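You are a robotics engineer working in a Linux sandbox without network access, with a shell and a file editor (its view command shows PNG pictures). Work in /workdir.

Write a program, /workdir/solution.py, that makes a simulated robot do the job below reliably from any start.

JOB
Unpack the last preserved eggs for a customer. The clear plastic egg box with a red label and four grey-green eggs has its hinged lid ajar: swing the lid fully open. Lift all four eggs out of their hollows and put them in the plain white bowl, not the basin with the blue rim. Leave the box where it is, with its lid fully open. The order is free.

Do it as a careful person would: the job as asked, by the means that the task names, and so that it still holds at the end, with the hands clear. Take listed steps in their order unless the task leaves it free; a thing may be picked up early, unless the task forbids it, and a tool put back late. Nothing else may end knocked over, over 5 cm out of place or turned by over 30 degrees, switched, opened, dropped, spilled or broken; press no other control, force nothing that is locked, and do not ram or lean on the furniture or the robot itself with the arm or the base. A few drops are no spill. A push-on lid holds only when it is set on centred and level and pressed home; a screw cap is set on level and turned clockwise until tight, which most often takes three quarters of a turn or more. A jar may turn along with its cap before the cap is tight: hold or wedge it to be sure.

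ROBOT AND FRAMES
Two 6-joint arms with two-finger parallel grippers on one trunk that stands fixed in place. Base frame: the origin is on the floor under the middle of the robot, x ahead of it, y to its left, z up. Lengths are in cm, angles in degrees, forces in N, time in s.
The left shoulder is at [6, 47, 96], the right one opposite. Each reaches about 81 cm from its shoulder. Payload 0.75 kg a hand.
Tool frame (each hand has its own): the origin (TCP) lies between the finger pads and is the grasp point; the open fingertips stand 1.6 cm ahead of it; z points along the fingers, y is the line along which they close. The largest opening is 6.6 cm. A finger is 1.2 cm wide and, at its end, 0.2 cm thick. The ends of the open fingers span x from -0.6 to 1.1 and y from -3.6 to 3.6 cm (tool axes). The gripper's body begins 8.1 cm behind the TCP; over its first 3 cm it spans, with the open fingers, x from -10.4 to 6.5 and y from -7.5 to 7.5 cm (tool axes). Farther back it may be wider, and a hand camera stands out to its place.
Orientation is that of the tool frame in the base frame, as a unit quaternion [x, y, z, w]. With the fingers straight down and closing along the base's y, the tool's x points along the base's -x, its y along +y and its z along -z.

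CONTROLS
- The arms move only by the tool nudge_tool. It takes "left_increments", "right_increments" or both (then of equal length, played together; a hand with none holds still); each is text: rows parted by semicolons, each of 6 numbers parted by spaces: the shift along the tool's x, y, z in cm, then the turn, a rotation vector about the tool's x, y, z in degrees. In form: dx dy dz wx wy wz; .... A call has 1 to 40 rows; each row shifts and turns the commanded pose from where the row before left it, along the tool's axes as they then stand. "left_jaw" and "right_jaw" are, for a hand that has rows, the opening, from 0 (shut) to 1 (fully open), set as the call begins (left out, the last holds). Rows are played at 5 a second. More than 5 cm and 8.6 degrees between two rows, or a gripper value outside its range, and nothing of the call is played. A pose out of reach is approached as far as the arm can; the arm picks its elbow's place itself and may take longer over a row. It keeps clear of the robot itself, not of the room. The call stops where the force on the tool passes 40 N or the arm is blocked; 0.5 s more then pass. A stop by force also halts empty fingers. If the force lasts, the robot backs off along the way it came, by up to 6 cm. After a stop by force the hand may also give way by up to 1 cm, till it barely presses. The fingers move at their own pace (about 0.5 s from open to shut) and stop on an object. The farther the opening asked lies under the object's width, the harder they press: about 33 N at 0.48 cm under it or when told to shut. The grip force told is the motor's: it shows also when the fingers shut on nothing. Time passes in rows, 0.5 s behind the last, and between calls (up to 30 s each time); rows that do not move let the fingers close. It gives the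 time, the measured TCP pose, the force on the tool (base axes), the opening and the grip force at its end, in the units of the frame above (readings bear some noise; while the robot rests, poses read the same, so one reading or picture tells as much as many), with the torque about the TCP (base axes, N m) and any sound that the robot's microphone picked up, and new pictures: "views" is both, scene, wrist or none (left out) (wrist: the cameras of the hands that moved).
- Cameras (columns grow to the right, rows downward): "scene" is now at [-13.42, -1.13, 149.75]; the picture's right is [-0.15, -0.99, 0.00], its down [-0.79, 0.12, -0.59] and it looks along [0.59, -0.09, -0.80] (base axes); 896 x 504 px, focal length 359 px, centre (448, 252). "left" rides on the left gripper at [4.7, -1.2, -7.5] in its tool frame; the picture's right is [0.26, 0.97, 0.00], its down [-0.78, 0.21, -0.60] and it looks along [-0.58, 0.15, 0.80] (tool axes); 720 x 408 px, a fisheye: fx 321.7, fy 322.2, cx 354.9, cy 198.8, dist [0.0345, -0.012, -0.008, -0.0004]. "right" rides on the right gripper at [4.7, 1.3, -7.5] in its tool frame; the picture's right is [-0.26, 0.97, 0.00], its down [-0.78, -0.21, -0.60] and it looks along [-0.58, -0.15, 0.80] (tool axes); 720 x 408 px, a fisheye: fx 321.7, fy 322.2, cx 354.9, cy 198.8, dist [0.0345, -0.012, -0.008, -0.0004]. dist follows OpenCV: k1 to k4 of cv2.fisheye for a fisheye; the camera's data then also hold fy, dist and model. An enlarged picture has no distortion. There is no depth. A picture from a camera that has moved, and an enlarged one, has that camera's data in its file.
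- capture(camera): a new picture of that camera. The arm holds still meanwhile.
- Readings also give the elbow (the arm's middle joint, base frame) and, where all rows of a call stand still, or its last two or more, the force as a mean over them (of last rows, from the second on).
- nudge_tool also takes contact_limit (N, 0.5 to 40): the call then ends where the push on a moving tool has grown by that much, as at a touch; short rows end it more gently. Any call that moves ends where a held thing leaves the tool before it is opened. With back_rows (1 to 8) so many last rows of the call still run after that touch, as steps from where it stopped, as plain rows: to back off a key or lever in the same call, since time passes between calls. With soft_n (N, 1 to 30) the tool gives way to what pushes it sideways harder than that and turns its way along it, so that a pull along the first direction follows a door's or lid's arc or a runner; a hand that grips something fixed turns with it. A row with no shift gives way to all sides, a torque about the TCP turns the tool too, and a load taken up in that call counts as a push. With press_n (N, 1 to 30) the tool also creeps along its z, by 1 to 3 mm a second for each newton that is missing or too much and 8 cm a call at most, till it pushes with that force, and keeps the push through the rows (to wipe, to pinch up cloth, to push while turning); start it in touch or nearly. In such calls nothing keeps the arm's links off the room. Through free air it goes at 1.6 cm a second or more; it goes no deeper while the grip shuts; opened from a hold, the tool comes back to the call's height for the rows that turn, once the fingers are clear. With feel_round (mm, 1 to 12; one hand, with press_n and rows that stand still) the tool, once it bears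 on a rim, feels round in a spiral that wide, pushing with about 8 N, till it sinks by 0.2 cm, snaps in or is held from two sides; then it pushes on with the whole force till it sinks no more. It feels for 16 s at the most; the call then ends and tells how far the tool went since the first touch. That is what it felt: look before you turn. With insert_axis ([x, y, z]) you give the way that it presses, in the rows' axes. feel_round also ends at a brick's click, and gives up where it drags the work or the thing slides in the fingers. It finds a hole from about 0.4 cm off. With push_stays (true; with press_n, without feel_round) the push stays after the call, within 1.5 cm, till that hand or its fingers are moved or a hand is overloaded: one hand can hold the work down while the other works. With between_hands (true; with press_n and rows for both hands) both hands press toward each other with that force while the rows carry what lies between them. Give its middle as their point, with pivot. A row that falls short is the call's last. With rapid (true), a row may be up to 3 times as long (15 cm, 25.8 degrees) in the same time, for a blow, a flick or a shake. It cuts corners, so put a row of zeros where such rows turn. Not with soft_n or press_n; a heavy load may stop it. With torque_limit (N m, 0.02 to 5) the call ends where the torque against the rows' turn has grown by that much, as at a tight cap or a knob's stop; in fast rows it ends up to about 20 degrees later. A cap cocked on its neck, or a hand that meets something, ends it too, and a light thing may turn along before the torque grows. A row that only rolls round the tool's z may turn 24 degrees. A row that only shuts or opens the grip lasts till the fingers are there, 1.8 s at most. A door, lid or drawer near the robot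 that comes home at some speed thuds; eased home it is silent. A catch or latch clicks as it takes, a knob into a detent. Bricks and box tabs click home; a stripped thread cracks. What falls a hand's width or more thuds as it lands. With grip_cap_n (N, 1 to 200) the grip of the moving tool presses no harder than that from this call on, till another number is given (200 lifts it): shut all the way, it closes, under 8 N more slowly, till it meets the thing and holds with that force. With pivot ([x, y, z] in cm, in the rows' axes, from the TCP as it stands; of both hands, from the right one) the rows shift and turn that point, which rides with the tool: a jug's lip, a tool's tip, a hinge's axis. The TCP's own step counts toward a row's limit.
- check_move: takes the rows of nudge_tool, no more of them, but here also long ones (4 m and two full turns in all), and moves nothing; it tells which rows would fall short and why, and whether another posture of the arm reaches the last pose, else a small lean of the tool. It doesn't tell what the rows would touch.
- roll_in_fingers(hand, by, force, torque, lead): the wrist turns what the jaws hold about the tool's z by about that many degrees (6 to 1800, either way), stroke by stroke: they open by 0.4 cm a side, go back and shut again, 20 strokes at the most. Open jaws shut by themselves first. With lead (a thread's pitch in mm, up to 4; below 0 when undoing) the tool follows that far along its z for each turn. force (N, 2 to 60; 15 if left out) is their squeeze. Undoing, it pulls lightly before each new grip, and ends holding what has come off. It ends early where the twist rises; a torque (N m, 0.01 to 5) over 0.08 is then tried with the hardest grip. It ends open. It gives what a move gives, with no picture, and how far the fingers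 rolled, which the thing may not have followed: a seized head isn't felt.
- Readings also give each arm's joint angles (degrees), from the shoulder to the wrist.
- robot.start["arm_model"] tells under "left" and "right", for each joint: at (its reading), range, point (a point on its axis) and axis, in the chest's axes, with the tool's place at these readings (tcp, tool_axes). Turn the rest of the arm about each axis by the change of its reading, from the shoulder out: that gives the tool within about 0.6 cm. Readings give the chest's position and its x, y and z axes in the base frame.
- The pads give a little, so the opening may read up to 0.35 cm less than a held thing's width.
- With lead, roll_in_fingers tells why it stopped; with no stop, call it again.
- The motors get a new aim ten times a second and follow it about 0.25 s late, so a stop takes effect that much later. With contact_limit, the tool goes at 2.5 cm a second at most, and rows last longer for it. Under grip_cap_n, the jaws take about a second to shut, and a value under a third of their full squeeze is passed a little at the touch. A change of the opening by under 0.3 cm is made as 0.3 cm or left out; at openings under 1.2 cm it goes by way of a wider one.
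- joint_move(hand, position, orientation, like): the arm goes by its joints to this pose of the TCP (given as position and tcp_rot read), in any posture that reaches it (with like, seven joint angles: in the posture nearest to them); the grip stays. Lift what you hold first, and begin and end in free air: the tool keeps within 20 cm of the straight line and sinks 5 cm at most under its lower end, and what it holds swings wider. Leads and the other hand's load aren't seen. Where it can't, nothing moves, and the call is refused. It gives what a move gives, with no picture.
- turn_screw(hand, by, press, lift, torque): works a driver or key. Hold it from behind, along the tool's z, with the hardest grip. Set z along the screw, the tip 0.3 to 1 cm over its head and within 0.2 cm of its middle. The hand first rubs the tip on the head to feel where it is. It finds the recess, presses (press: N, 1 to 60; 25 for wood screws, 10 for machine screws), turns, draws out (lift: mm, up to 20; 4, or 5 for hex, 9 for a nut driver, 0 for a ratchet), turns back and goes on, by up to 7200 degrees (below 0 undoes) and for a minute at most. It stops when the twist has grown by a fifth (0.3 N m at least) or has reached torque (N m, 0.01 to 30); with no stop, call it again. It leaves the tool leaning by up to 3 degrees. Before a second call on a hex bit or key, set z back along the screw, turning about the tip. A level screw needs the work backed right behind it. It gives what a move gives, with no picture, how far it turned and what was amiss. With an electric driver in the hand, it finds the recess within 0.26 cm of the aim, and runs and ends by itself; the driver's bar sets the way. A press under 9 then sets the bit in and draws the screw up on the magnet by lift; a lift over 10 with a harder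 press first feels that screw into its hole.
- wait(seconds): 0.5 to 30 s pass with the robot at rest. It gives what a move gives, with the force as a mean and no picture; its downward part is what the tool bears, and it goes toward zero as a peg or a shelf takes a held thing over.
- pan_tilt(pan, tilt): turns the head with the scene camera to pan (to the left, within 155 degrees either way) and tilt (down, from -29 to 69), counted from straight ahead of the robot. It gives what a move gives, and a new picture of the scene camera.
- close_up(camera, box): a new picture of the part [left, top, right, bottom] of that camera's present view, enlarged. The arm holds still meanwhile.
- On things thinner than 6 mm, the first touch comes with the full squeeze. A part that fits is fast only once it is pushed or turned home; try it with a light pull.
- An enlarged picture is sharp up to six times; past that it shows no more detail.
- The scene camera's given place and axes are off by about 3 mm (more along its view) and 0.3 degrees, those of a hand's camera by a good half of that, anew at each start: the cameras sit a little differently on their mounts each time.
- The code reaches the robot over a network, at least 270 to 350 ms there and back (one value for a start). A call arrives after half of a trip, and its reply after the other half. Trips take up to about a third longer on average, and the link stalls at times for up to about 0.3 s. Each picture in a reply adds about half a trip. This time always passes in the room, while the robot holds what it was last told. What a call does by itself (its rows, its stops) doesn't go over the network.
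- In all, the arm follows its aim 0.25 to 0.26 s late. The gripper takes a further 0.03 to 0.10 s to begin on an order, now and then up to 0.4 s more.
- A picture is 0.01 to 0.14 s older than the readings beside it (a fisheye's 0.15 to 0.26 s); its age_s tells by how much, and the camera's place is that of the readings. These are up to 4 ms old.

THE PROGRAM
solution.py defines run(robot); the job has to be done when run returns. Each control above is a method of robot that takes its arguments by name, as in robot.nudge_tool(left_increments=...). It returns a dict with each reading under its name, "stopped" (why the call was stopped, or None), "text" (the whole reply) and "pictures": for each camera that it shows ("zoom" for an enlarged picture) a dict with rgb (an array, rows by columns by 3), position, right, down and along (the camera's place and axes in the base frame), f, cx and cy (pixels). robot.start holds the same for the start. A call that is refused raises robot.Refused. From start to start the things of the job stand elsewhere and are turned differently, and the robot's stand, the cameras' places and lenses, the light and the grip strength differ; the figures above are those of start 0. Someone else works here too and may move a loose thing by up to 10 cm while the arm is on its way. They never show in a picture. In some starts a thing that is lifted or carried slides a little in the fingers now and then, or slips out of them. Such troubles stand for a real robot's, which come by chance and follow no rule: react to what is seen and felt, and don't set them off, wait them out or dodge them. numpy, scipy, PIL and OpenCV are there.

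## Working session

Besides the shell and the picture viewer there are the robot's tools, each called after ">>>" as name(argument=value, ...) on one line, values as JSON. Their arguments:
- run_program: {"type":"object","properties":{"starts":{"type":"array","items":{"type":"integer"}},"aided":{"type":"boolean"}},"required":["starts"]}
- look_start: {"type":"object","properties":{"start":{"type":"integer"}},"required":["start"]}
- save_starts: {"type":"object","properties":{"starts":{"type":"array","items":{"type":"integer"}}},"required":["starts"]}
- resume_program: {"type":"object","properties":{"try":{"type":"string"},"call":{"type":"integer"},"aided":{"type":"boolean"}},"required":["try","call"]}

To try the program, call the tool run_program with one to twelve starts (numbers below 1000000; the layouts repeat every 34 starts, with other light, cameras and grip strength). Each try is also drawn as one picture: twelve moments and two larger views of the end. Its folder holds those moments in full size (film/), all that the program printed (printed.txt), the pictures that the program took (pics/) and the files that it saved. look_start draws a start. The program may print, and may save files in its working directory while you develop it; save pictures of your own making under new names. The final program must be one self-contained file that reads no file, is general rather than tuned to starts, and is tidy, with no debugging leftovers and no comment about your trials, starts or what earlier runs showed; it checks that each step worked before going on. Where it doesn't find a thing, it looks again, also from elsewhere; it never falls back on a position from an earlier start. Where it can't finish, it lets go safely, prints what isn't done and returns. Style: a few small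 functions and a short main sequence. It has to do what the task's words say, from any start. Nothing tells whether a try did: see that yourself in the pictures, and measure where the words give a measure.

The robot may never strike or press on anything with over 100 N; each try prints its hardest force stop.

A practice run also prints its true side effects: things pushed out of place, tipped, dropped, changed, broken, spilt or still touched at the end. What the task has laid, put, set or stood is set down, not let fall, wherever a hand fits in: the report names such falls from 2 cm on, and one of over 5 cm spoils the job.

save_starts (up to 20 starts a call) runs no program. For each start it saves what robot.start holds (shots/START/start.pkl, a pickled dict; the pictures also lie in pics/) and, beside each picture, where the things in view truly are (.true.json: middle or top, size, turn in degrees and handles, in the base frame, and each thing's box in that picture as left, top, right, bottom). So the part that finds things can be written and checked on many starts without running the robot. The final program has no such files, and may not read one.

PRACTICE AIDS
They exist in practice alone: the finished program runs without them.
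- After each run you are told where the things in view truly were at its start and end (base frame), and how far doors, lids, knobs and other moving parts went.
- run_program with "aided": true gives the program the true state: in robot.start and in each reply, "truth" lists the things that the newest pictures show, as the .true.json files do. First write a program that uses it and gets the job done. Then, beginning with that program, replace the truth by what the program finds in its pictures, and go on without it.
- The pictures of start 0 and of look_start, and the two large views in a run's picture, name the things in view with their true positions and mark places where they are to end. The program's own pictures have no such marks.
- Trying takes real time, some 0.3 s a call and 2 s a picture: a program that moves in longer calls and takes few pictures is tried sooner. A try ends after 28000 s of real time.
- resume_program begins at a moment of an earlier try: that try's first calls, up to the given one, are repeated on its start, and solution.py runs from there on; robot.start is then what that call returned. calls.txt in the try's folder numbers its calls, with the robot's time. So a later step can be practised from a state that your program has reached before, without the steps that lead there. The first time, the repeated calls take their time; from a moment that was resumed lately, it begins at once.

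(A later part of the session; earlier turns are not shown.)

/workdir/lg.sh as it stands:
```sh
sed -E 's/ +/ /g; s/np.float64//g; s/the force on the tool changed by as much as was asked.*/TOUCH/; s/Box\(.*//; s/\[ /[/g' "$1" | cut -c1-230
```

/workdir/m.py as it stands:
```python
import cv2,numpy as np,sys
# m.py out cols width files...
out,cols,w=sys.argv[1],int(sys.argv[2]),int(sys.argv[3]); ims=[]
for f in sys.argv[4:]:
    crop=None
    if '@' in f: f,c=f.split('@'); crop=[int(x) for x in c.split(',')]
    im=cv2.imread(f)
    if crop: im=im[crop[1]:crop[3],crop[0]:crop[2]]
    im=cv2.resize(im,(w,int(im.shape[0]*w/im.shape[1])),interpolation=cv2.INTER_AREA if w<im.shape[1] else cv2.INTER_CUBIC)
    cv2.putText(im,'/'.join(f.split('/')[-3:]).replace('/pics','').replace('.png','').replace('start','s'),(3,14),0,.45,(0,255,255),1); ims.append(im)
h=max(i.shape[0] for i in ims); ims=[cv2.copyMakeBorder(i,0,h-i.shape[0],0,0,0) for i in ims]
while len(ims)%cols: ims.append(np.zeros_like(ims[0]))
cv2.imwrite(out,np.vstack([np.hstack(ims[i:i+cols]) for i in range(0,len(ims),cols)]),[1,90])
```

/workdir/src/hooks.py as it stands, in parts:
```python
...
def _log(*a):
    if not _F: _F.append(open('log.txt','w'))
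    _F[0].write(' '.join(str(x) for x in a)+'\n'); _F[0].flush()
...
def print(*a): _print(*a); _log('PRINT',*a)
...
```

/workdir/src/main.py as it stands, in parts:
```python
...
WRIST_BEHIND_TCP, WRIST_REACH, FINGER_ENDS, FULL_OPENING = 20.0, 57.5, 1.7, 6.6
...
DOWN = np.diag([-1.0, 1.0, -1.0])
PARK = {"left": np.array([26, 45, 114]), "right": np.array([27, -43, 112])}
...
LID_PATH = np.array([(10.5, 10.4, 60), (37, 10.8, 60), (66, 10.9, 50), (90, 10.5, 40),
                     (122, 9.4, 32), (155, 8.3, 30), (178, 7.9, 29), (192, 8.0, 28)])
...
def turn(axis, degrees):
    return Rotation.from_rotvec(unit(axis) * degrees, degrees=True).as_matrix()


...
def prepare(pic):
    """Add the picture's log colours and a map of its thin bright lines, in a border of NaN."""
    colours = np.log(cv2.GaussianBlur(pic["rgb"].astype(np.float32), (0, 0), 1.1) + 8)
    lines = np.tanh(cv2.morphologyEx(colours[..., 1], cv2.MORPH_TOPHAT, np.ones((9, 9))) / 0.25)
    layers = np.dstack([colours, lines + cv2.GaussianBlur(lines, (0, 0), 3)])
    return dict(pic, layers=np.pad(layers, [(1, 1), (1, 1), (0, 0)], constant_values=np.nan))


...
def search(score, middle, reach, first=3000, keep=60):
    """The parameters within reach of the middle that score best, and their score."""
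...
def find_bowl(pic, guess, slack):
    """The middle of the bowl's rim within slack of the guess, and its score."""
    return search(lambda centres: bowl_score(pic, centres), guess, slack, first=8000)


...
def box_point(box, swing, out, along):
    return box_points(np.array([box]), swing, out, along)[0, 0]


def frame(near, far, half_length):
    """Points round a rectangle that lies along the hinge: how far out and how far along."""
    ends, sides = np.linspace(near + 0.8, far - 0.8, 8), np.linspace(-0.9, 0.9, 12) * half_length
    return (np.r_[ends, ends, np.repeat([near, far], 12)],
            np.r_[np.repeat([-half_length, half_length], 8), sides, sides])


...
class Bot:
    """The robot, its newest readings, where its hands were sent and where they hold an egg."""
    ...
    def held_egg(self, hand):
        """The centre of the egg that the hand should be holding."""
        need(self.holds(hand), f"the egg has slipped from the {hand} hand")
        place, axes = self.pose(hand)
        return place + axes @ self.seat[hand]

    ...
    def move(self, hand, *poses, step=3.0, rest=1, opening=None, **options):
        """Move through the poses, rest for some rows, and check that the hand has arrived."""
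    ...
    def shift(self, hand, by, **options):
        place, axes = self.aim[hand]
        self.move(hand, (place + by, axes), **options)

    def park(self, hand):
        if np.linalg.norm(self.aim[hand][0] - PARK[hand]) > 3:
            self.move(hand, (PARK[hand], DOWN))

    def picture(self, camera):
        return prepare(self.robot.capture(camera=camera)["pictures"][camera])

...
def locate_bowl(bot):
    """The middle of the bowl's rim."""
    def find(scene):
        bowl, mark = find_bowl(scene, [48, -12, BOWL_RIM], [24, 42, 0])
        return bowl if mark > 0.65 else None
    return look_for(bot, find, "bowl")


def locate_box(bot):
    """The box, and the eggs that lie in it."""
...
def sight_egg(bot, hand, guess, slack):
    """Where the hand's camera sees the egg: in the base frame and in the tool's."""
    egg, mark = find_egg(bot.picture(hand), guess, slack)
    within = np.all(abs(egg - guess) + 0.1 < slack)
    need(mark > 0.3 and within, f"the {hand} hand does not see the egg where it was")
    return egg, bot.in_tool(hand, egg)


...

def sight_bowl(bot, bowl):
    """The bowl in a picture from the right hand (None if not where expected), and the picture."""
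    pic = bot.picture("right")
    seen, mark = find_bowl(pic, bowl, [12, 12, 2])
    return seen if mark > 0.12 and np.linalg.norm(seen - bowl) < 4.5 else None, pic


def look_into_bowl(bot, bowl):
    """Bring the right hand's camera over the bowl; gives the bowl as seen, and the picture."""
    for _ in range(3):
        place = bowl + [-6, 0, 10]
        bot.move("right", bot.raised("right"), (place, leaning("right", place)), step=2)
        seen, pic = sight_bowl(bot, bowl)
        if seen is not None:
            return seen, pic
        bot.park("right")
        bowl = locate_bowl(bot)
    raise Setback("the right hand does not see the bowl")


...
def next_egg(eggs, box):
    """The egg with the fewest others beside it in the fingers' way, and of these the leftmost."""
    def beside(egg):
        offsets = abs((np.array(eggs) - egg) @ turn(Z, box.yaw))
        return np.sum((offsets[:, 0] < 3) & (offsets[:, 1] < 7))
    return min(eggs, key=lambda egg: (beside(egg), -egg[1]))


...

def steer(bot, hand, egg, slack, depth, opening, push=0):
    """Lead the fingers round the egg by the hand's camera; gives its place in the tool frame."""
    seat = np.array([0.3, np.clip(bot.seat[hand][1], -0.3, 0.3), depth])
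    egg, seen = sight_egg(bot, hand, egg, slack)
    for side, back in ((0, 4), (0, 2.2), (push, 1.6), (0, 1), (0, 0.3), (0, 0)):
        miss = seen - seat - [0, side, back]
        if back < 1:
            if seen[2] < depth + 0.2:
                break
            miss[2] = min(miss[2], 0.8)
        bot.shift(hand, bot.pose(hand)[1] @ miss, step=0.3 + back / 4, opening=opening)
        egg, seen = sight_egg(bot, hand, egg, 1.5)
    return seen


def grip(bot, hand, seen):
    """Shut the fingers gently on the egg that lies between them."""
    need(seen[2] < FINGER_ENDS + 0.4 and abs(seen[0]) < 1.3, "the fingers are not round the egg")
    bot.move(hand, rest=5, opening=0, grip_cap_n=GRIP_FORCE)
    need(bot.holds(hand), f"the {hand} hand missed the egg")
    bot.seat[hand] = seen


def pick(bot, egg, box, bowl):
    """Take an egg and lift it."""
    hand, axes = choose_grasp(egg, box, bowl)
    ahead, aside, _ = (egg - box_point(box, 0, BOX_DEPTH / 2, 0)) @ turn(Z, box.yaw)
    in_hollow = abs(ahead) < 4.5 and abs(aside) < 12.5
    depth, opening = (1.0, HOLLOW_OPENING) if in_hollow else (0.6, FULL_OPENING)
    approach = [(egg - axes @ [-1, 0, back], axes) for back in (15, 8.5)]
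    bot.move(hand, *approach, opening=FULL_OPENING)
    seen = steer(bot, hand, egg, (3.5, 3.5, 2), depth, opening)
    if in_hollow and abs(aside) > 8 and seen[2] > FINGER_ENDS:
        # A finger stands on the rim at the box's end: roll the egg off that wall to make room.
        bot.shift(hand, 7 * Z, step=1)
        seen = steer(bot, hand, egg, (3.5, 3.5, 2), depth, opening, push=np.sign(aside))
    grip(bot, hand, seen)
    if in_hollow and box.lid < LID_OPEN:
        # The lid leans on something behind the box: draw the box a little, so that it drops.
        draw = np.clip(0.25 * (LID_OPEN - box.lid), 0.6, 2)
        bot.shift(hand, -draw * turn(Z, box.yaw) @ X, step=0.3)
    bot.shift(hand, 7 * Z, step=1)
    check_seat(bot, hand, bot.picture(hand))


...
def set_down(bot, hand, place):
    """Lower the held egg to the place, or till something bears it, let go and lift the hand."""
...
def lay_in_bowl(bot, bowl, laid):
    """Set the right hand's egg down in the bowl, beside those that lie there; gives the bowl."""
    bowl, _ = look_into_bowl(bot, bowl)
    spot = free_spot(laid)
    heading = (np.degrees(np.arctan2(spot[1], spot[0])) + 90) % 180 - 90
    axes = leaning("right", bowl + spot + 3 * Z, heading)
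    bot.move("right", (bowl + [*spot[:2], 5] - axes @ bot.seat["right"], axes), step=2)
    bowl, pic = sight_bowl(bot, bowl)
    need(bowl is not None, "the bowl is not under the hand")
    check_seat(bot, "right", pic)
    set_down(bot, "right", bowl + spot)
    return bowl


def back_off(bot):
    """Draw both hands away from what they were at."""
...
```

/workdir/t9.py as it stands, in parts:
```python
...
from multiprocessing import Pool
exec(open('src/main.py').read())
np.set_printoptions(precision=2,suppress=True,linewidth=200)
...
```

```bash
cd /workdir && cat > pm.py <<'EOF'
import sys,glob
def picmap(d):
    c=[int(l.split()[0]) for l in open(d+'/calls.txt') if l.split()[-1] in('pan_tilt','close_up','capture')]
    return dict(zip(c,[f for f in sorted(glob.glob(d+'/pics/*.png')) if '/000_' not in f]))
if __name__=='__main__':
    M=picmap(sys.argv[1]); print(' '.join(M[int(n)] for n in sys.argv[2:]))
EOF
bash lg.sh runs/021_start2047/log.txt | awk '/^pick/{n++} n==4' | grep -v "^ egg" | head -34 | cut -c1-90 | paste - - | cut -c1-170; python m.py a.png 2 720 $(python pm.py runs/021_start2045 192 194)
```

```text
pick [45.06 12.18 87.4 ] 	 grasp left z [0. 0. -1.] x [-1. -0.02 0. ]
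 #174 303s l [44.09 12.22 95.83] F [8 -7 5] w 6.59 0.0 	 in tool [-0.71 -1.83 8.86]
 #176 306s l [45.04 10.58 92.2 ] F [-16 16 -3] w 4.72 0.0 	 in tool [0.33 0.13 5.3 ]
 #178 308s l [45.11 10.42 90.56] F [3 -3 5] w 4.72 0.0 	 in tool [0.41 0.38 3.58]
 #180 310s l [44.96 10.5 89.46] F [12 -12 11] w 4.7 0.1 	 in tool [0.22 0.18 2.5 ]
 #182 312s l [45. 10.41 89.42] F [13 -14 13] w 4.72 0.1 	 in tool [0.27 0.12 2.26]
 #184 314s l [45.04 10.13 89.25] F [9 -12 16] w 4.75 1.1 	 in tool [0.29 0.06 1.84]
 #186 316s l [45.06 10.03 89.2 ] F [9 -12 21] w 4.72 0.1 	 in tool [0.26 0.01 1.75]
 #188 319s l [44.81 10.95 92.92] F [-10 9 -6] w 4.72 0.0 	 in tool [-0.03 -0.45 5.96]
 #190 321s l [45.17 10.59 93.03] F [-16 16 -3] w 4.72 0.0 	 in tool [0.39 -0.02 6.17]
 #192 324s l [45.33 10.48 90.57] F [5 -2 6] w 4.72 0.0 	 in tool [0.63 0.27 3.6 ]
 #194 326s l [44.85 11.11 89.47] F [16 -17 11] w 4.78 1.0 	 in tool [0.3 0.04 2.51]
 #196 327s l [44.86 11.13 89.45] F [12 -14 14] w 4.72 0.1 	 in tool [0.27 0.04 2.51]
 #198 330s l [44.93 10.93 89.38] F [8 -10 18] w 4.7 0.1 	 in tool [0.3 0.1 2.26]
 #200 332s l [45.04 10.87 89.34] F [7 -9 24] w 4.67 0.0 	 in tool [0.32 0.04 2.25]
PRINT Setback: the fingers are not round the egg	back_off
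 #202 334s l [44.73 11.59 92.86] F [-10 8 -6] w 4.72 0.0 	 #203 336s l [44.78 11.6 98.37] F [-11 10 -8] w 4.72 0.0 
```

View /workdir/a.png

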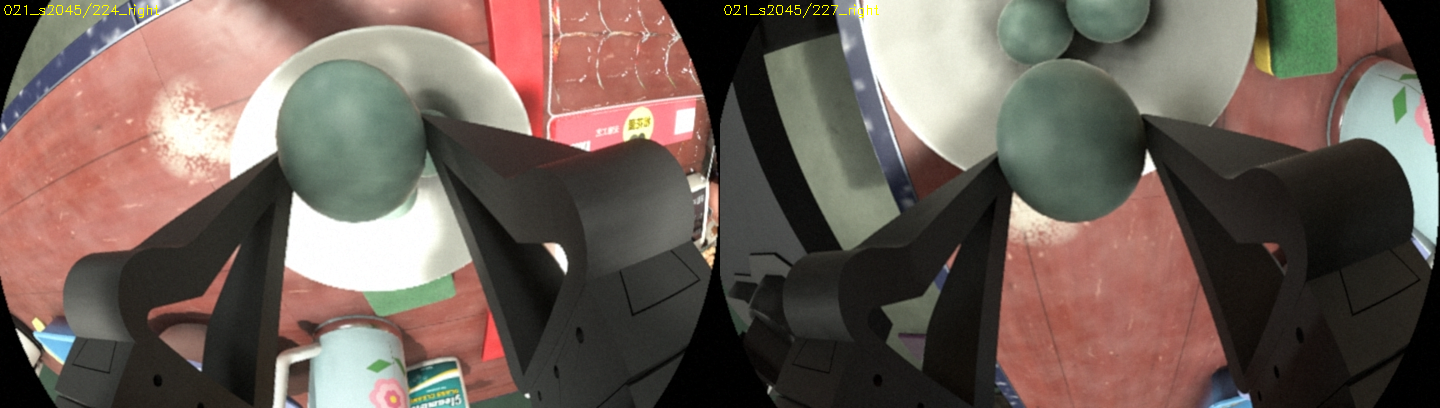

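```bash
cd /workdir && cat > bx.py <<'EOF'
import sys,re
import numpy as np
A=lambda s:np.array([float(x) for x in s.replace(',',' ').split()])
# box drift by the close-up fits, per step
for d in sys.argv[1:]:
    L=open(d+'/log.txt').read().split('\n'); out=[]; b0=None
    for i,l in enumerate(L):
        m=re.match(r'    box #(\d+) \[(.*?)\] (\S+)',l)
        if m and L[i+1].startswith('    egg #'+m.group(1)):
            b=A(m.group(2)); b0=b if b0 is None else b0
            if b is not b0: out.append('%+.1f,%+.1f'%tuple((b-b0)[:2])+('@%.0f'%b[3] if b[3]<167.5 else ''))
    print(d[-4:],' '.join(out).replace('0.','.'))
EOF
python bx.py runs/021_* runs/017_*; for d in runs/021_*; do python pk.py $d | sed -n 5p | cut -c1-210; done
```

```text
2040 +1.2,-.2@162 -.2,+.3 -.6,+.5 -.8,+.6 -1.0,+.6
2041 -.2,+.0 -.3,+.0 -.4,+.3 -.7,+.7 -.8,+.6
2042 +1.0,-.3@163 +.0,+.2@167 -.1,+.2 -.2,+.1 -.1,+.6
2043 -.2,-.0 -.2,-.1 -.4,+.0 -.4,+.0 -.5,+.0
2044 -.3,-.1 -.3,+.0 -.6,+.3 -.7,+.5 -.7,+.5
2045 -.2,+.0 -.0,-.2 -.1,-.2 -.2,-.0
2046 +2.0,-.2@164 +.6,+.3@164 -.5,+.8 -.5,+.8 -.6,+.9
2047 -.2,-.0 -.3,+.1 -.6,+.4 -.8,+.6 -.8,+1.4 -.8,+2.2 -.4,+2.4 -.4,+2.8 -.2,+3.1
2048 -.3,+.1 -.4,+.1 -.5,+.1 -.7,+.2 -.7,+.2
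2049 -.0,+.0 -.3,+.3 -.4,+.6 -.5,+.8 +.3,+.7
2050 -.3,+.1 -.3,+.0 -.5,+.3 -.6,+.2 -.6,+.2
2051 +.0,-.1 -.0,+.0 -.0,-.1 +.0,-.2 +.1,-.1
1026 +.0,-.2 -.1,-.1 -.1,-.1 -.1,-.1 +.2,-.2
1027 -.2,-.0
1029 +.1,-.2@166 -.2,-.0 -.4,+.1 -.5,+.1 +.2,+.2
1030 +.2,-.2@165 -.4,+.0 -.6,+.1 -.7,-.0 -.7,-.1
1033 -.1,+.0 -.1,+.0 -.2,+.3 -.2,+.3 -.1,-.0
1046 -.3,-.0 -.5,+.1 -.5,+.1 -.7,+.2 -.5,+.0
1047 -.1,+.0 -.2,+.3 -.5,+.7 -.6,+.8 -.6,+1.0
1049 -.3,+.0 -.0,+.1@165 -1.0,+.6 -1.0,+.6 -1.0,+.4
40,7 l (.3 -.1 2.5)F6 (.2 -.0 2.1)F6 (.3 -.0 1.3)F7 (.3 .0 1.1)F10 w4.41 w4.41 seat[.3 -. 1.] lift[-.3 .4 4.3] 
41,11 l (.3 .0 2.6)F5 (.4 .1 1.9)F5 (.4 .0 1.4)F7 (.4 .0 1.2)F11 w4.4 w4.4 seat[.4 .1 1.3] lift[-.3 .3 4.4] 
41,10 l (.0 -.1 2.5)F1 (.1 -.0 2.4)F4 (.3 -.0 2.3)F13 (.4 -.2 1.7)F22 (-.1 -.3 1.9)F-1 (.0 -.2 1.9)F-7 (.4 -.2 2.1)F-1 (.6 -.1 1.9)F4 w4.39 w4.39 seat[.6 -.1 1.9] lift[. . 5.2] 
40,1 l (.2 .1 2.0)F5 (.2 .0 1.9)F3 (.3 .1 1.4)F-2 (.5 .2 1.1)F3 w4.4 w4.4 seat[.5 .2 1.2] lift[-.7 .9 4.2] 
46,6 l (.4 .1 2.5)F5 (.3 .0 1.8)F5 (.4 -.1 1.5)F8 (.5 -.1 1.2)F8 w4.41 w4.41 seat[.3 . 1.3] lift[-.1 .2 5.6] 
46,0 r (.6 -.2 2.7)F3 (.3 -.2 2.2)F6 (.5 -.1 1.5)F6 (.3 -.1 1.6)F8 w4.42 w4.42 seat[.4 -.1 1.3] lift[-.4 -1.1 3.1] 
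45,2 l (.5 -.1 2.2)F-1 (.4 .2 2.6)F2 (.3 .0 1.8)F6 (.3 .1 1.5)F12 w4.4 w4.4 seat[.4 -. 1.2] lift[-.6 .9 3.4] 
45,12 l (.2 .2 2.5)F11 (.3 .1 2.3)F13 (.3 .1 1.8)F16 (.3 .0 1.8)F21 (.3 .0 2.5)F11 (.3 .0 2.5)F14 (.3 .1 2.3)F18 (.3 .0 2.2)F24 Setback: the fingers are not round
41,6 l (.5 -.2 2.6)F6 (.4 -.1 2.0)F6 (.3 -.1 1.3)F9 (.3 -.1 1.2)F13 w4.44 w4.42 seat[.3 -.1 1.4] lift[-.3 .2 4.3] 
35,2 l (.3 .0 2.7)F6 (.4 -.1 1.7)F7 (.3 -.1 1.3)F6 (.3 -.1 1.1)F6 w4.39 w4.39 seat[.2 . 1.3] lift[-.2 .2 4.6] 
46,12 l (.4 .0 2.6)F6 (.4 .0 1.8)F6 (.4 -.0 1.2)F6 (.4 -.0 1.1)F13 w4.42 w4.42 seat[.4 . 1.3] lift[-.4 .3 4.1] 
46,6 l (.5 .3 3.0)F4 (.4 .2 2.0)F6 (.3 .1 1.5)F14 (.4 .1 1.3)F18 w4.42 w4.39 seat[.3 .2 1.5] lift[-.2 .3 4.] 
```

```bash
cd /workdir && python - <<'EOF'
import re,glob,numpy as np
A=lambda s:np.array([float(x) for x in s.replace(',',' ').split()])
R=[]
for d in sorted(glob.glob('runs/02[01]_*')+glob.glob('runs/01[679]_*')):
    L=open(d+'/log.txt').read().split('\n'); ph=''; last=None
    for i,l in enumerate(L):
        if l[:1] not in ' ': ph=l.split()[0]
        m=re.search(r'seat right \[(.*?)\]',l)
        if m:
            v=A(m.group(1)); mk=float(L[i-1].split()[-1])
            if ph=='lay_in_bowl' and last is not None: R.append((mk,np.linalg.norm(v-last),(v-last)[2]))
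            last=v
R=np.array(R)
for a,b in((0,.5),(.5,.6),(.6,.7),(.7,.8),(.8,.9),(.9,2)):
    r=R[(R[:,0]>=a)&(R[:,0]<b)]
    if len(r): print(a,b,len(r),'dev mean %.2f max %.2f  dz mean %.2f'%(r[:,1].mean(),r[:,1].max(),r[:,2].mean()))
EOF
for s in 2044 2042; do bash lg.sh runs/021_start$s/log.txt | awk '/^lay_in/{n++;p=1} /^eggs_in/{p=0} p' | grep -E "spot|^ #|->" | sed -E 's/^ #[0-9]+ [0-9]+s r//; s/ -> lay_in_bowl/=>/' | tr -d '\n' | sed -E 's/ spot/\n spot/g' | cut -c1-400; echo; grep laid runs/021_start$s/log.txt | tail -1;  done
```

```text
0 0.5 3 dev mean 0.23 max 0.28  dz mean 0.15
0.5 0.6 13 dev mean 0.34 max 1.03  dz mean 0.17
0.6 0.7 33 dev mean 0.21 max 0.54  dz mean 0.05
0.7 0.8 61 dev mean 0.22 max 0.93  dz mean 0.05
0.8 0.9 28 dev mean 0.15 max 0.35  dz mean 0.00
 [43.68 -14.55 101.85] F [5 4 -6] w 4.45 9.3 
 spot [-1.75 0. -5.35] [47.12 -15.93 99.47] F [4 3 6] w 4.45 9.8  [47.3 -15.65 91.22] F [4 2 7] w 4.45 9.2  [47.12 -15.67 90.26] F [3 2 5] w 4.45 9.6  [47.05 -15.64 89.25] F [3 1 5] w 4.45 9.9  [47.13 -15.57 88.75] F [4 2 7] w 4.45 9.4  [47.08 -15.43 88.69] F [3 2 6] w 5.59 0.0  [46.74 -15.7 97. ] F [-2 -1 -10] w 5.62 0.0 => [48.33 -15.69 93.23] [43.29 -14.88 102.31] F [21 16 4] w 4.52 9.5 
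 spot [-3.22 -0.42 -3.66] [45. -16.76 98.44] F [12 10 3] w 4.48 8.5  [45.5 -16.93 93.54] F [2 3 6] w 4.48 8.4  [45.61 -17.05 92.37] F [3 3 5] w 4.48 9.1  [45.6 -17.11 91.32] F [2 3 5] w 4.48 8.8  [45.66 -17.09 90.31] F [4 3 5] w 4.48 8.9  [45.81 -17.01 89.95] F [7 4 8] w 4.45 9.1  [45.66 -16.92 89.87] F [5 5 7] w 5.62 0.1  [45.31 -17.21 98.24] F [-1 -1 -10] w 5.66 0.1 => [48.42 -16.65 92.85] [42.9
 spot [1.53 -3.7 -2.68] [49.02 -21.16 99.05] F [-11 -6 -1] w 4.45 9.3  [49.47 -20.84 94.05] F [3 1 5] w 4.45 9.3  [49.16 -20.76 92.93] F [5 2 5] w 4.45 9.1  [49.19 -20.73 92.06] F [4 2 5] w 4.45 9.2  [49.18 -20.67 91.06] F [4 3 7] w 4.45 8.8  [49.11 -20.61 91.04] F [-6 -3 2] w 5.62 0.0  [49.04 -20.74 99.57] F [-2 0 -9] w 5.66 0.0 => [47.48 -16.85 93.11] [42.48 -15.92 102.31] F [20 17 5] w 4.52 9.2
 spot [-1.1 4.11 -2.36] [46.05 -13.9 99.1 ] F [-20 -15 -7] w 4.52 10.0  [46.92 -13.08 95.47] F [4 2 6] w 4.52 9.4  [46.52 -13.11 93.97] F [7 6 5] w 4.52 9.1  [46.46 -13.11 93.21] F [7 4 5] w 4.52 9.7  [46.56 -13.05 92.67] F [3 1 5] w 4.52 9.2  [46.49 -13.09 92.14] F [4 3 6] w 4.52 9.6  [46.48 -13.11 91.99] F [5 5 6] w 5.74 0.0  [46.03 -13.54 100.55] F [-2 0 -10] w 5.74 0.0 => [47.37 -17.15 93.73]

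    laid #224 [[0.9, -3.5, -3.2], [-2.9, -0.8, -4.0], [-0.4, 3.0, -4.0], [1.6, 0.9, -5.4]]
 [37.96 -19.37 102.72] F [14 10 2] w 4.73 9.4 
 spot [-1.75 0. -5.35] [42.02 -21.1 99.74] F [0 1 4] w 4.73 9.5  [42.12 -20.77 92.04] F [2 1 6] w 4.73 8.9  [42.03 -20.6 90.99] F [3 1 5] w 4.73 9.2  [41.92 -20.56 89.99] F [3 2 6] w 4.73 8.9  [42.04 -20.53 89.41] F [4 3 6] w 4.73 9.3  [42.01 -20.55 89.26] F [0 0 5] w 5.92 0.1  [41.76 -20.89 98.42] F [-2 -1 -9] w 5.93 0.1 => [43.28 -20.53 93.58] [37.68 -19.63 102.94] F [14 11 2] w 4.65 8.9 
 spot [-1.15 -2.77 -3.95] [42.35 -23.46 99.54] F [2 2 6] w 4.65 9.5  [42.6 -23.41 92.63] F [3 2 6] w 4.65 9.0  [42.33 -23.38 91.67] F [3 2 4] w 4.65 8.9  [42.24 -23.14 90.77] F [3 2 6] w 4.65 8.4  [42.34 -23.01 90.34] F [1 2 9] w 4.55 9.7  [42.2 -23.3 89.89] F [7 5 9] w 4.49 9.3  [42.27 -23.44 89.66] F [7 7 7] w 5.62 0.1  [42.04 -23.9 98.82] F [-1 1 -9] w 5.68 0.0 => [43.05 -20.8 93.38] [36.9 -20.
 spot [-3.7 1.53 -2.68] [39.6 -20.86 99.13] F [2 3 6] w 4.67 9.6  [39.68 -19.89 94.49] F [3 1 6] w 4.67 9.7  [39.45 -19.82 93.52] F [-1 -1 4] w 4.67 8.9  [39.51 -19.76 92.51] F [1 2 6] w 4.67 9.2  [39.47 -19.81 91.7 ] F [2 2 6] w 4.67 9.3  [39.45 -19.82 91.53] F [3 3 5] w 5.88 0.4  [39.3 -20.08 100.86] F [-2 0 -8] w 5.88 0.0 => [42.83 -21.11 93.58] [36.88 -19.99 102.94] F [14 11 3] w 4.72 9.8 
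 spot [3.93 -1.63 -2.36] [46.98 -23.87 99.19] F [-17 -9 -7] w 4.67 10.2  [46.83 -22.81 95.92] F [4 1 5] w 4.67 10.0  [46.57 -22.73 94.89] F [2 2 6] w 4.67 9.8  [46.6 -22.63 93.97] F [2 0 5] w 4.67 10.1  [46.62 -22.65 92.93] F [3 2 6] w 4.67 10.0  [46.58 -22.77 92.71] F [4 2 6] w 5.88 0.0  [46.49 -22.79 101.77] F [-1 -2 -9] w 5.88 0.1 => [42.43 -20.85 93.91]

    laid #230 [[-3.3, 1.4, -3.2], [-0.8, -2.9, -4.0], [3.9, -1.6, -2.4], [1.0, 1.8, -5.2]]
```

```bash
cd /workdir && cat > t10.py <<'EOF'
import sys,glob,json,re,cv2,numpy as np
from multiprocessing import Pool
from pm import picmap
exec(open('src/main.py').read())
np.set_printoptions(precision=2,suppress=True,linewidth=200)
A=lambda s:np.array([float(x) for x in s.replace(',',' ').split()])
def load(f):
    j=json.load(open(f[:-4]+'.json')); j['rgb']=cv2.imread(f)[...,::-1]; return prepare(j)
SL=np.array([2.5,2.5,1.5])
def one(d):
    M=picmap(d); L=open(d+'/log.txt').read().split('\n'); out=[]; rng=np.random.default_rng(1); n=0
    for i,l in enumerate(L):
        if l.startswith('    spot') and n<4:
            n+=1; b=A(re.search(r'\[(.*?)\]',L[i-1]).group(1)); m=re.match(r'    bowl #(\d+)',L[i+2])
            if not m: continue
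            pic=load(M[int(m.group(1))]); x,mk=find_bowl(pic,b,SL); out.append((0,mk,*(x-b)))
            for k in range(2):
                a=rng.uniform(0,6.28); r=rng.uniform(4,10); g=b+[r*np.cos(a),r*np.sin(a),0]; x,mk=find_bowl(pic,g,SL)
                out.append((1 if (abs(x-g)+.1<SL).all() else 2,mk,np.linalg.norm(x-b),r,0))
    return out
if __name__=='__main__':
    R=np.array(sum(Pool(2).map(one,sys.argv[1:]),[]))
    h=R[R[:,0]==0]; print('true n',len(h),'low scores',np.sort(h[:,1])[:10],'offset max',abs(h[:,2:]).max(0))
    p=R[R[:,0]==1]; print('false inside',len(p),'of',(R[:,0]>0).sum()); print(p[np.argsort(-p[:,1])[:16],1:4].T)
    p=R[R[:,0]==2]; print(np.percentile(p[:,1],[50,80,95,100]))
EOF
time python t10.py runs/021_* runs/017_* runs/016_*
```

```text
true n 47 low scores [0.28 0.29 0.29 0.29 0.29 0.3  0.3  0.31 0.31 0.32] offset max [0.68 0.89 1.01]
false inside 26 of 94
[[0.31 0.31 0.28 0.25 0.25 0.24 0.24 0.23 0.23 0.2  0.19 0.18 0.18 0.17 0.17 0.17]
 [1.65 1.73 6.3  5.8  5.92 5.72 4.81 4.44 2.62 3.8  8.16 4.95 7.56 5.17 7.34 7.49]
 [4.17 4.17 6.46 4.17 7.23 7.23 6.46 6.72 4.17 6.54 9.7  7.23 9.7  7.23 9.7  9.7 ]]
[0.16 0.22 0.26 0.3 ]
real	0m20.894s
user	0m28.234s
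sys	0m3.296s
```

```bash
cd /workdir && python - <<'EOF'
s=open('src/main.py').read()
def rep(a,b):
    global s
    assert s.count(a)==1,a
    s=s.replace(a,b)
rep('''def sight_bowl(bot, bowl):
    """The bowl in a picture from the right hand (None if not where expected), and the picture."""
    pic = bot.picture("right")
    seen, mark = find_bowl(pic, bowl, [12, 12, 2])
    return seen if mark > 0.12 and np.linalg.norm(seen - bowl) < 4.5 else None, pic
''','''def sight_bowl(bot, bowl, slack, near):
    """The bowl in a picture from the right hand (None if not near its place), and the picture."""
    pic = bot.picture("right")
    seen, mark = find_bowl(pic, bowl, [slack, slack, 2])
    return seen if mark > 0.12 and np.linalg.norm(seen - bowl) < near else None, pic
''')
rep('''    for _ in range(3):
        place = bowl + [-6, 0, 10]''','''    for slack in (12, 5, 5):
        place = bowl + [-6, 0, 10]''')
rep("seen, pic = sight_bowl(bot, bowl)\n","seen, pic = sight_bowl(bot, bowl, slack, near=4.5)\n")
rep("bowl, pic = sight_bowl(bot, bowl)\n","bowl, pic = sight_bowl(bot, bowl, slack=2.5, near=2.2)\n")
rep('''and of these the leftmost."""''','''and of these the rightmost."""''')
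rep("(beside(egg), -egg[1])","(beside(egg), egg[1])")
a=s.index("def steer("); b=s.index("def grip(")
s=s[:a]+'''def steer(bot, hand, egg, slack, depth, opening, side=0):
    """Lead the fingers round the egg by the hand's camera; gives its place in the tool frame.

    With side, they come in so far off centre, and one finger slides down the egg's flank.
    """
    seat = np.array([0.3, np.clip(bot.seat[hand][1], -0.3, 0.3), depth])
    egg, seen = sight_egg(bot, hand, egg, slack)
    for back in (4, 2.2, 1.6, 1, 0.3, 0):
        miss = seen - seat - [0, side * min(back / 2.2, 1), back]
        if back < 1:
            if seen[2] < depth + 0.2 or bot.now[f"{hand}_contact_force"][2] > 14:
                break
            miss[2] = min(miss[2], 0.8)
        bot.shift(hand, bot.pose(hand)[1] @ miss, step=0.3 + back / 4, opening=opening)
        egg, seen = sight_egg(bot, hand, egg, 1.5)
    return seen


'''+s[b:]
a=s.index("    seen = steer(bot, hand, egg, (3.5"); b=s.index("    grip(bot, hand, seen)\n    if in_hollow and box.lid")
s=s[:a]+'''    wall = np.sign(aside) * (in_hollow and abs(aside) > 8)  # keep off the rim at the box's ends
    seen = steer(bot, hand, egg, (3.5, 3.5, 2), depth, opening, side=0.55 * wall)
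    if wall and seen[2] > FINGER_ENDS:
        bot.shift(hand, 7 * Z, step=1)
        seen = steer(bot, hand, egg, (3.5, 3.5, 2), depth, opening, side=0.9 * wall)
'''+s[b:]
open('src/main.py','w').write(s)
EOF
cp src/exp.py src/exp_fake.py; cat > src/exp.py <<'EOF'

# experiment: lid swing stop by stop with the truth, then the end egg again and again
def _lid(bot, box):
    def pose(swing, out, lean, back=0):
        axes = turn(Z, box.yaw) @ turn(Y, -lean) @ DOWN
        way_in = turn(Z, box.yaw) @ turn(Y, swing - LID_PATH[0, 0]) @ X
        return box_point(box, swing, out, 6) - 1.6 * axes[:, 2] - back * way_in, axes
    swing = max(box.lid - 13, 0.45 * box.lid)
    entry = [swing] + [np.interp(swing, LID_PATH[:, 0], LID_PATH[:, i]) for i in (1, 2)]
    place, axes = pose(*entry, back=7)
    bot.move("left", (place - 8 * axes[:, 2] + 2 * Z, axes), (place, axes), opening=0)
    for stop in [entry,*LID_PATH[1:],(146,7.2,30),(78,14.3,20)]:
        _log('LIDSTOP',stop[0]); bot.move("left", pose(*stop), step=1.2); bot.robot.capture(camera='scene')
def _run(robot):
    bot=Bot(robot)
    for h in PARK: bot.park(h)
    bowl=locate_bowl(bot); box,_=locate_box(bot); _lid(bot,box)
    for k in range(5):
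        try:
            for h in PARK: bot.park(h)
            box,eggs=locate_box(bot); egg=min(eggs,key=lambda e:e[1])
            _g=globals()['grip']; at=[]
            def g2(bot,hand,seen): _g(bot,hand,seen); at.append((hand,bot.held_egg(hand)))
            globals()['grip']=g2
            try: pick(bot,egg,box._replace(lid=170),bowl)
            finally: globals()['grip']=_g
            _log('putback'); set_down(bot,at[0][0],at[0][1])
        except Setback as p: print('Setback:',p); back_off(bot)
    bot.park('left'); locate_box(bot)
EOF
cat src/main.py src/hooks.py src/exp.py > solution.py; python -c "import solution"
```

```text
(no output)
```

>>> run_program(starts=[7,2047,2042,2046,2040], aided=true)

```text
start 7: the program ran to its end; ended at 287 s after 169 calls; force stops 0; side effects: none; picture: runs/022_start7/film.png
truly, at the start (base frame, cm): large egg box lid middle [49.8, 21.9, 92.2], turned to 23.6 degrees (shut 0.0, open 170.0); large preserved egg middle [45.6, 21.9, 87.5], turned -91.0 degrees; noodle bowl middle [51.4, -8.9, 89.2], turned -164.0 degrees; large preserved egg middle [45.7, 16.4, 87.5], turned 90.0 degrees; large preserved egg middle [45.7, 11.0, 87.5], turned -90.0 degrees; large preserved egg middle [51.4, 16.4, 87.5], turned 90.0 degrees; large egg box middle [48.5, 21.9, 86.4], turned -90.0 degrees; sweet rice cracker pack middle [48.6, 43.1, 89.2], turned -88.0 degrees; sweet rice cracker pack middle [48.4, 43.3, 86.7], turned -92.0 degrees; white tray middle [51.6, 48.5, 88.7], turned -89.0 degrees; sweet rice cracker pack middle [57.4, 43.6, 88.4], turned -86.0 degrees; sweet rice cracker pack middle [58.4, 43.6, 86.2], turned -89.0 degrees; bottle cap middle [71.5, 42.4, 105.3], turned -78.0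 degrees; one key middle [69.7, 21.4, 89.6], slid to -0.0 (shut 0.0, open 0.2); two key middle [69.7, 19.0, 89.6], slid to -0.0 (shut 0.0, open 0.2); three key middle [69.7, 16.7, 89.6], slid to -0.0 (shut 0.0, open 0.2)
truly, at the end (base frame, cm): large egg box lid middle [60.7, 23.6, 86.9], turned to 170.0 degrees (shut 0.0, open 170.0); large preserved egg middle [44.7, 24.3, 87.5], turned -94.0 degrees; noodle bowl middle [51.4, -8.9, 89.2], turned -164.0 degrees; large preserved egg middle [44.3, 19.5, 87.5], turned 87.0 degrees; large preserved egg middle [44.3, 14.1, 87.5], turned -93.0 degrees; large preserved egg middle [50.3, 18.6, 87.5], turned 87.0 degrees; sweet rice cracker pack middle [48.5, 43.5, 89.1], turned -89.0 degrees; sweet rice cracker pack middle [48.3, 43.8, 86.7], turned -93.0 degrees; white tray middle [51.7, 48.9, 88.7], turned -91.0 degrees; sweet rice cracker pack middle [57.4, 43.8, 88.4], turned -87.0 degrees; milk biscuit roll middle [47.6, 72.1, 92.5], turned -90.0 degrees; large egg box middle [47.6, 24.3, 86.4], turned -93.0 degrees; milk biscuit roll middle [47.8, 68.7, 87.9], turned -90.0 degrees; sweet rice cracker pack middle [58.4, 43.8, 86.2], turned -90.0 degrees; sweet rice cracker pack middle [46.9, 79.7, 95.1], turned -168.0 degrees
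truly, parts that move: large egg box lid turns from 0 (shut) to 170 (open) degrees: 23.6 at the start, 23.6 to 170 on the way, 170 at the end; one key slides from 0 (shut) to 2 (open) mm: -0 at the start, -0 to -0 on the way, -0 at the end; two key slides from 0 (shut) to 2 (open) mm: -0 at the start, -0 to -0 on the way, -0 at the end; three key slides from 0 (shut) to 2 (open) mm: -0 at the start, -0 to -0 on the way, -0 at the end; cash drawer slides from 0 (shut) to 330 (open) mm: 0 at the start, 0 to 0 on the way, 0 at the end; four key slides from 0 (shut) to 2 (open) mm: -0 at the start, -0 to -0 on the way, -0 at the end; five key slides from 0 (shut) to 2 (open) mm: -0 at the start, -0 to -0 on the way, -0 at the end; seven key slides from 0 (shut) to 2 (open) mm: -0 at the start, -0 to -0 on the way, -0 at the end

start 2047: the program ran to its end; ended at 276 s after 167 calls; force stops 0; side effects: none; picture: runs/022_start2047/film.png
truly, at the start (base frame, cm): large egg box lid middle [49.8, 21.9, 92.2], turned to 23.6 degrees (shut 0.0, open 170.0); large preserved egg middle [45.6, 21.9, 87.5], turned -91.0 degrees; noodle bowl middle [51.4, -8.9, 89.2], turned -164.0 degrees; large preserved egg middle [45.7, 16.5, 87.5], turned 90.0 degrees; large preserved egg middle [45.7, 11.1, 87.5], turned -90.0 degrees; large preserved egg middle [51.4, 16.5, 87.5], turned 90.0 degrees; large egg box middle [48.5, 21.9, 86.4], turned -90.0 degrees; sweet rice cracker pack middle [48.6, 43.1, 89.2], turned -88.0 degrees; sweet rice cracker pack middle [48.4, 43.3, 86.7], turned -92.0 degrees; white tray middle [51.6, 48.5, 88.7], turned -89.0 degrees; sweet rice cracker pack middle [57.4, 43.6, 88.4], turned -86.0 degrees; sweet rice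 cracker pack middle [58.4, 43.6, 86.2], turned -89.0 degrees
truly, at the end (base frame, cm): large egg box lid middle [60.7, 23.3, 86.9], turned to 170.0 degrees (shut 0.0, open 170.0); large preserved egg middle [45.0, 24.2, 87.5], turned -94.0 degrees; noodle bowl middle [51.4, -8.9, 89.2], turned -164.0 degrees; large preserved egg middle [44.6, 19.2, 87.5], turned 86.0 degrees; large preserved egg middle [44.4, 13.9, 87.5], turned -94.0 degrees; large preserved egg middle [50.4, 18.3, 87.5], turned 85.0 degrees; sweet rice cracker pack middle [48.5, 43.3, 89.1], turned -88.0 degrees; sweet rice cracker pack middle [48.3, 43.6, 86.7], turned -92.0 degrees; white tray middle [51.6, 48.7, 88.7], turned -90.0 degrees; sweet rice cracker pack middle [57.4, 43.7, 88.4], turned -87.0 degrees; milk biscuit roll middle [47.6, 72.1, 92.5], turned -90.0 degrees; large egg box middle [47.6, 24.0, 86.4], turned -93.0 degrees; milk biscuit roll middle [47.8, 68.7, 87.9], turned -90.0 degrees; sweet rice cracker pack middle [58.4, 43.7, 86.2], turned -90.0 degrees; sweet rice cracker pack middle [46.9, 79.8, 95.1], turned -168.0 degrees
truly, parts that move: large egg box lid turns from 0 (shut) to 170 (open) degrees: 23.6 at the start, 23.6 to 170 on the way, 170 at the end; one key slides from 0 (shut) to 2 (open) mm: -0 at the start, -0 to -0 on the way, -0 at the end; cash drawer slides from 0 (shut) to 330 (open) mm: 0 at the start, 0 to 0 on the way, 0 at the end; two key slides from 0 (shut) to 2 (open) mm: -0 at the start, -0 to -0 on the way, -0 at the end; three key slides from 0 (shut) to 2 (open) mm: -0 at the start, -0 to -0 on the way, -0 at the end; four key slides from 0 (shut) to 2 (open) mm: -0 at the start, -0 to -0 on the way, -0 at the end; five key slides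 from 0 (shut) to 2 (open) mm: -0 at the start, -0 to -0 on the way, -0 at the end; seven key slides from 0 (shut) to 2 (open) mm: -0 at the start, -0 to -0 on the way, -0 at the end

start 2042: the program ran to its end; ended at 298 s after 167 calls; force stops 0; side effects: cracker was pushed out of place; picture: runs/022_start2042/film.png
truly, at the start (base frame, cm): large egg box lid middle [44.8, 21.9, 92.2], turned to 23.6 degrees (shut 0.0, open 170.0); large preserved egg middle [40.6, 21.9, 87.5], turned -91.0 degrees; noodle bowl middle [43.7, -19.4, 89.2], turned -57.0 degrees; large preserved egg middle [40.7, 16.4, 87.5], turned 90.0 degrees; large preserved egg middle [40.7, 11.1, 87.5], turned -90.0 degrees; large preserved egg middle [46.4, 16.4, 87.5], turned 90.0 degrees; large egg box middle [43.5, 21.9, 86.4], turned -90.0 degrees; sweet rice cracker pack middle [43.6, 43.1, 89.2], turned -88.0 degrees; sweet rice cracker pack middle [43.4, 43.3, 86.7], turned -92.0 degrees; sweet rice cracker pack middle [52.4, 43.6, 88.4], turned -86.0 degrees; white tray middle [46.6, 48.5, 88.7], turned -89.0 degrees; two key middle [64.7, 19.0, 89.6], slid to -0.0 (shut 0.0, open 0.2); one key middle [64.7, 21.4, 89.6], slid to -0.0 (shut 0.0, open 0.2); three key middle [64.7, 16.7, 89.6], slid to -0.0 (shut 0.0, open 0.2); add key middle [64.7, 14.3, 89.6], slid to -0.0 (shut 0.0, open 0.2); sweet rice cracker pack middle [53.4, 43.6, 86.2], turned -89.0 degrees
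truly, at the end (base frame, cm): large egg box lid middle [57.6, 24.3, 88.0], turned to 161.2 degrees (shut 0.0, open 170.0); large preserved egg middle [41.4, 24.8, 87.5], turned -92.0 degrees; noodle bowl middle [43.7, -19.4, 89.2], turned -57.0 degrees; large preserved egg middle [41.3, 20.1, 87.5], turned 85.0 degrees; large preserved egg middle [41.5, 14.7, 87.5], turned 87.0 degrees; large preserved egg middle [47.0, 19.0, 87.5], turned 87.0 degrees; sweet rice cracker pack middle [40.5, 43.9, 88.1], turned -90.0 degrees; sweet rice cracker pack middle [41.5, 44.4, 86.2], turned -91.0 degrees; white tray middle [46.7, 49.4, 88.7], turned -91.0 degrees; sweet rice cracker pack middle [52.4, 44.2, 88.1], turned -88.0 degrees; milk biscuit roll middle [42.6, 72.1, 92.5], turned -90.0 degrees; milk biscuit roll middle [42.8, 68.7, 87.9], turned -90.0 degrees; sweet rice cracker pack middle [53.4, 44.2, 86.2], turned -91.0 degrees; large egg box middle [44.5, 24.9, 86.4], turned -93.0 degrees; bottle cap middle [66.3, 49.1, 105.3], turned -112.0 degrees; bottle cap middle [66.5, 42.4, 105.3], turned -78.0 degrees
truly, parts that move: large egg box lid turns from 0 (shut) to 170 (open) degrees: 23.6 at the start, 23.6 to 162.3 on the way, 161.2 at the end; two key slides from 0 (shut) to 2 (open) mm: -0 at the start, -0 to -0 on the way, -0 at the end; one key slides from 0 (shut) to 2 (open) mm: -0 at the start, -0 to -0 on the way, -0 at the end; three key slides from 0 (shut) to 2 (open) mm: -0 at the start, -0 to -0 on the way, -0 at the end; add key slides from 0 (shut) to 2 (open) mm: -0 at the start, -0 to -0 on the way, -0 at the end; cash drawer slides from 0 (shut) to 330 (open) mm: 0 at the start, 0 to 0 on the way, 0 at the end; four key slides from 0 (shut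) to 2 (open) mm: -0 at the start, -0 to -0 on the way, -0 at the end; five key slides from 0 (shut) to 2 (open) mm: -0 at the start, -0 to -0 on the way, -0 at the end

start 2046: the program ran to its end; ended at 302 s after 167 calls; force stops 0; side effects: none; picture: runs/022_start2046/film.png
truly, at the start (base frame, cm): large egg box lid middle [49.8, 11.9, 92.2], turned to 23.6 degrees (shut 0.0, open 170.0); large preserved egg middle [45.6, 11.9, 87.5], turned -91.0 degrees; noodle bowl middle [48.4, -23.1, 89.2], turned -86.0 degrees; large preserved egg middle [45.7, 6.4, 87.5], turned 90.0 degrees; large preserved egg middle [45.7, 1.0, 87.5], turned -90.0 degrees; large preserved egg middle [51.4, 6.4, 87.5], turned 90.0 degrees; large egg box middle [48.5, 11.9, 86.4], turned -90.0 degrees; sweet rice cracker pack middle [48.6, 33.1, 89.2], turned -88.0 degrees; sweet rice cracker pack middle [48.4, 33.3, 86.7], turned -92.0 degrees; white tray middle [51.6, 38.5, 88.7], turned -89.0 degrees; sweet rice cracker pack middle [57.4, 33.6, 88.4], turned -86.0 degrees; sweet rice cracker pack middle [58.4, 33.6, 86.2], turned -89.0 degrees; bottle cap middle [71.5, 32.4, 105.3], turned -78.0 degrees; one key middle [69.7, 11.4, 89.6], slid to -0.0 (shut 0.0, open 0.2); two key middle [69.7, 9.0, 89.6], slid to -0.0 (shut 0.0, open 0.2)
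truly, at the end (base frame, cm): large egg box lid middle [63.1, 14.7, 88.0], turned to 160.8 degrees (shut 0.0, open 170.0); large preserved egg middle [47.1, 15.0, 87.5], turned -92.0 degrees; noodle bowl middle [48.4, -23.1, 89.2], turned -86.0 degrees; large preserved egg middle [47.3, 10.2, 87.5], turned 88.0 degrees; large preserved egg middle [46.9, 4.7, 87.4], turned 78.0 degrees; large preserved egg middle [52.5, 9.2, 87.5], turned 88.0 degrees; sweet rice cracker pack middle [46.0, 34.1, 88.2], turned -87.0 degrees; milk biscuit roll middle [47.6, 62.1, 92.5], turned -90.0 degrees; sweet rice cracker pack middle [47.2, 34.7, 86.3], turned -90.0 degrees; milk biscuit roll middle [47.8, 58.7, 87.9], turned -90.0 degrees; white tray middle [51.7, 39.7, 88.7], turned -89.0 degrees; sweet rice cracker pack middle [46.9, 69.7, 95.1], turned -168.0 degrees; egg cake pack middle [46.2, 69.6, 92.3], turned -88.0 degrees; milk biscuit roll middle [47.2, 65.5, 87.9], turned -90.0 degrees; sweet rice cracker pack middle [57.9, 34.6, 88.1], turned -86.0 degrees; milk biscuit roll middle [47.2, 73.2, 87.9], turned -89.0 degrees
truly, parts that move: large egg box lid turns from 0 (shut) to 170 (open) degrees: 23.6 at the start, 23.6 to 162.4 on the way, 160.8 at the end; one key slides from 0 (shut) to 2 (open) mm: -0 at the start, -0 to -0 on the way, -0 at the end; two key slides from 0 (shut) to 2 (open) mm: -0 at the start, -0 to -0 on the way, -0 at the end; cash drawer slides from 0 (shut) to 330 (open) mm: 0 at the start, 0 to 0 on the way, 0 at the end; three key slides from 0 (shut) to 2 (open) mm: -0 at the start, -0 to -0 on the way, -0 at the end; four key slides from 0 (shut) to 2 (open) mm: -0 at the start, -0 to -0 on the way, -0 at the end; five key slides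 from 0 (shut) to 2 (open) mm: -0 at the start, -0 to -0 on the way, -0 at the end; seven key slides from 0 (shut) to 2 (open) mm: -0 at the start, -0 to -0 on the way, -0 at the end

start 2040: the program ran to its end; ended at 304 s after 168 calls; force stops 0; side effects: none; picture: runs/022_start2040/film.png
truly, at the start (base frame, cm): large egg box lid middle [44.8, 16.9, 92.2], turned to 23.6 degrees (shut 0.0, open 170.0); large preserved egg middle [40.6, 16.9, 87.5], turned -91.0 degrees; noodle bowl middle [44.5, -12.7, 89.2], turned 56.0 degrees; large preserved egg middle [40.7, 11.5, 87.5], turned 90.0 degrees; large preserved egg middle [40.7, 6.1, 87.5], turned -90.0 degrees; large preserved egg middle [46.4, 11.5, 87.5], turned 90.0 degrees; large egg box middle [43.5, 16.9, 86.4], turned -90.0 degrees; sweet rice cracker pack middle [43.6, 38.1, 89.2], turned -88.0 degrees; sweet rice cracker pack middle [43.4, 38.3, 86.7], turned -92.0 degrees; white tray middle [46.6, 43.5, 88.7], turned -89.0 degrees; sweet rice cracker pack middle [52.4, 38.6, 88.4], turned -86.0 degrees; sweet rice cracker pack middle [53.4, 38.6, 86.2], turned -89.0 degrees; bottle cap middle [66.5, 37.4, 105.3], turned -78.0 degrees; one key middle [64.6, 16.4, 89.6], slid to -0.0 (shut 0.0, open 0.2); two key middle [64.6, 14.1, 89.6], slid to -0.0 (shut 0.0, open 0.2); three key middle [64.6, 11.7, 89.6], slid to -0.0 (shut 0.0, open 0.2)
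truly, at the end (base frame, cm): large egg box lid middle [55.9, 19.4, 86.9], turned to 170.0 degrees (shut 0.0, open 170.0); large preserved egg middle [40.0, 19.9, 87.5], turned -92.0 degrees; noodle bowl middle [44.5, -12.7, 89.2], turned 56.0 degrees; large preserved egg middle [39.6, 14.9, 87.5], turned 88.0 degrees; large preserved egg middle [39.9, 9.0, 87.5], turned 87.0 degrees; large preserved egg middle [45.2, 14.4, 87.5], turned 88.0 degrees; sweet rice cracker pack middle [40.6, 38.9, 88.2], turned -90.0 degrees; sweet rice cracker pack middle [41.4, 39.3, 86.2], turned -91.0 degrees; white tray middle [46.6, 44.4, 88.7], turned -91.0 degrees; milk biscuit roll middle [42.6, 67.1, 92.5], turned -90.0 degrees; milk biscuit roll middle [42.8, 63.7, 87.9], turned -90.0 degrees; sweet rice cracker pack middle [52.3, 39.2, 88.1], turned -88.0 degrees; sweet rice cracker pack middle [41.9, 74.8, 95.1], turned -168.0 degrees; sweet rice cracker pack middle [53.3, 39.3, 86.2], turned -91.0 degrees; egg cake pack middle [41.2, 74.6, 92.3], turned -88.0 degrees; milk biscuit roll middle [42.2, 70.5, 87.9], turned -90.0 degrees
truly, parts that move: large egg box lid turns from 0 (shut) to 170 (open) degrees: 23.6 at the start, 23.6 to 170 on the way, 170 at the end; one key slides from 0 (shut) to 2 (open) mm: -0 at the start, -0 to -0 on the way, -0 at the end; two key slides from 0 (shut) to 2 (open) mm: -0 at the start, -0 to -0 on the way, -0 at the end; three key slides from 0 (shut) to 2 (open) mm: -0 at the start, -0 to -0 on the way, -0 at the end; cash drawer slides from 0 (shut) to 330 (open) mm: 0 at the start, 0 to 0 on the way, 0 at the end; four key slides from 0 (shut) to 2 (open) mm: -0 at the start, -0 to -0 on the way, -0 at the end; five key slides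 from 0 (shut) to 2 (open) mm: -0 at the start, -0 to -0 on the way, -0 at the end; seven key slides from 0 (shut) to 2 (open) mm: -0 at the start, -0 to -0 on the way, -0 at the end
```

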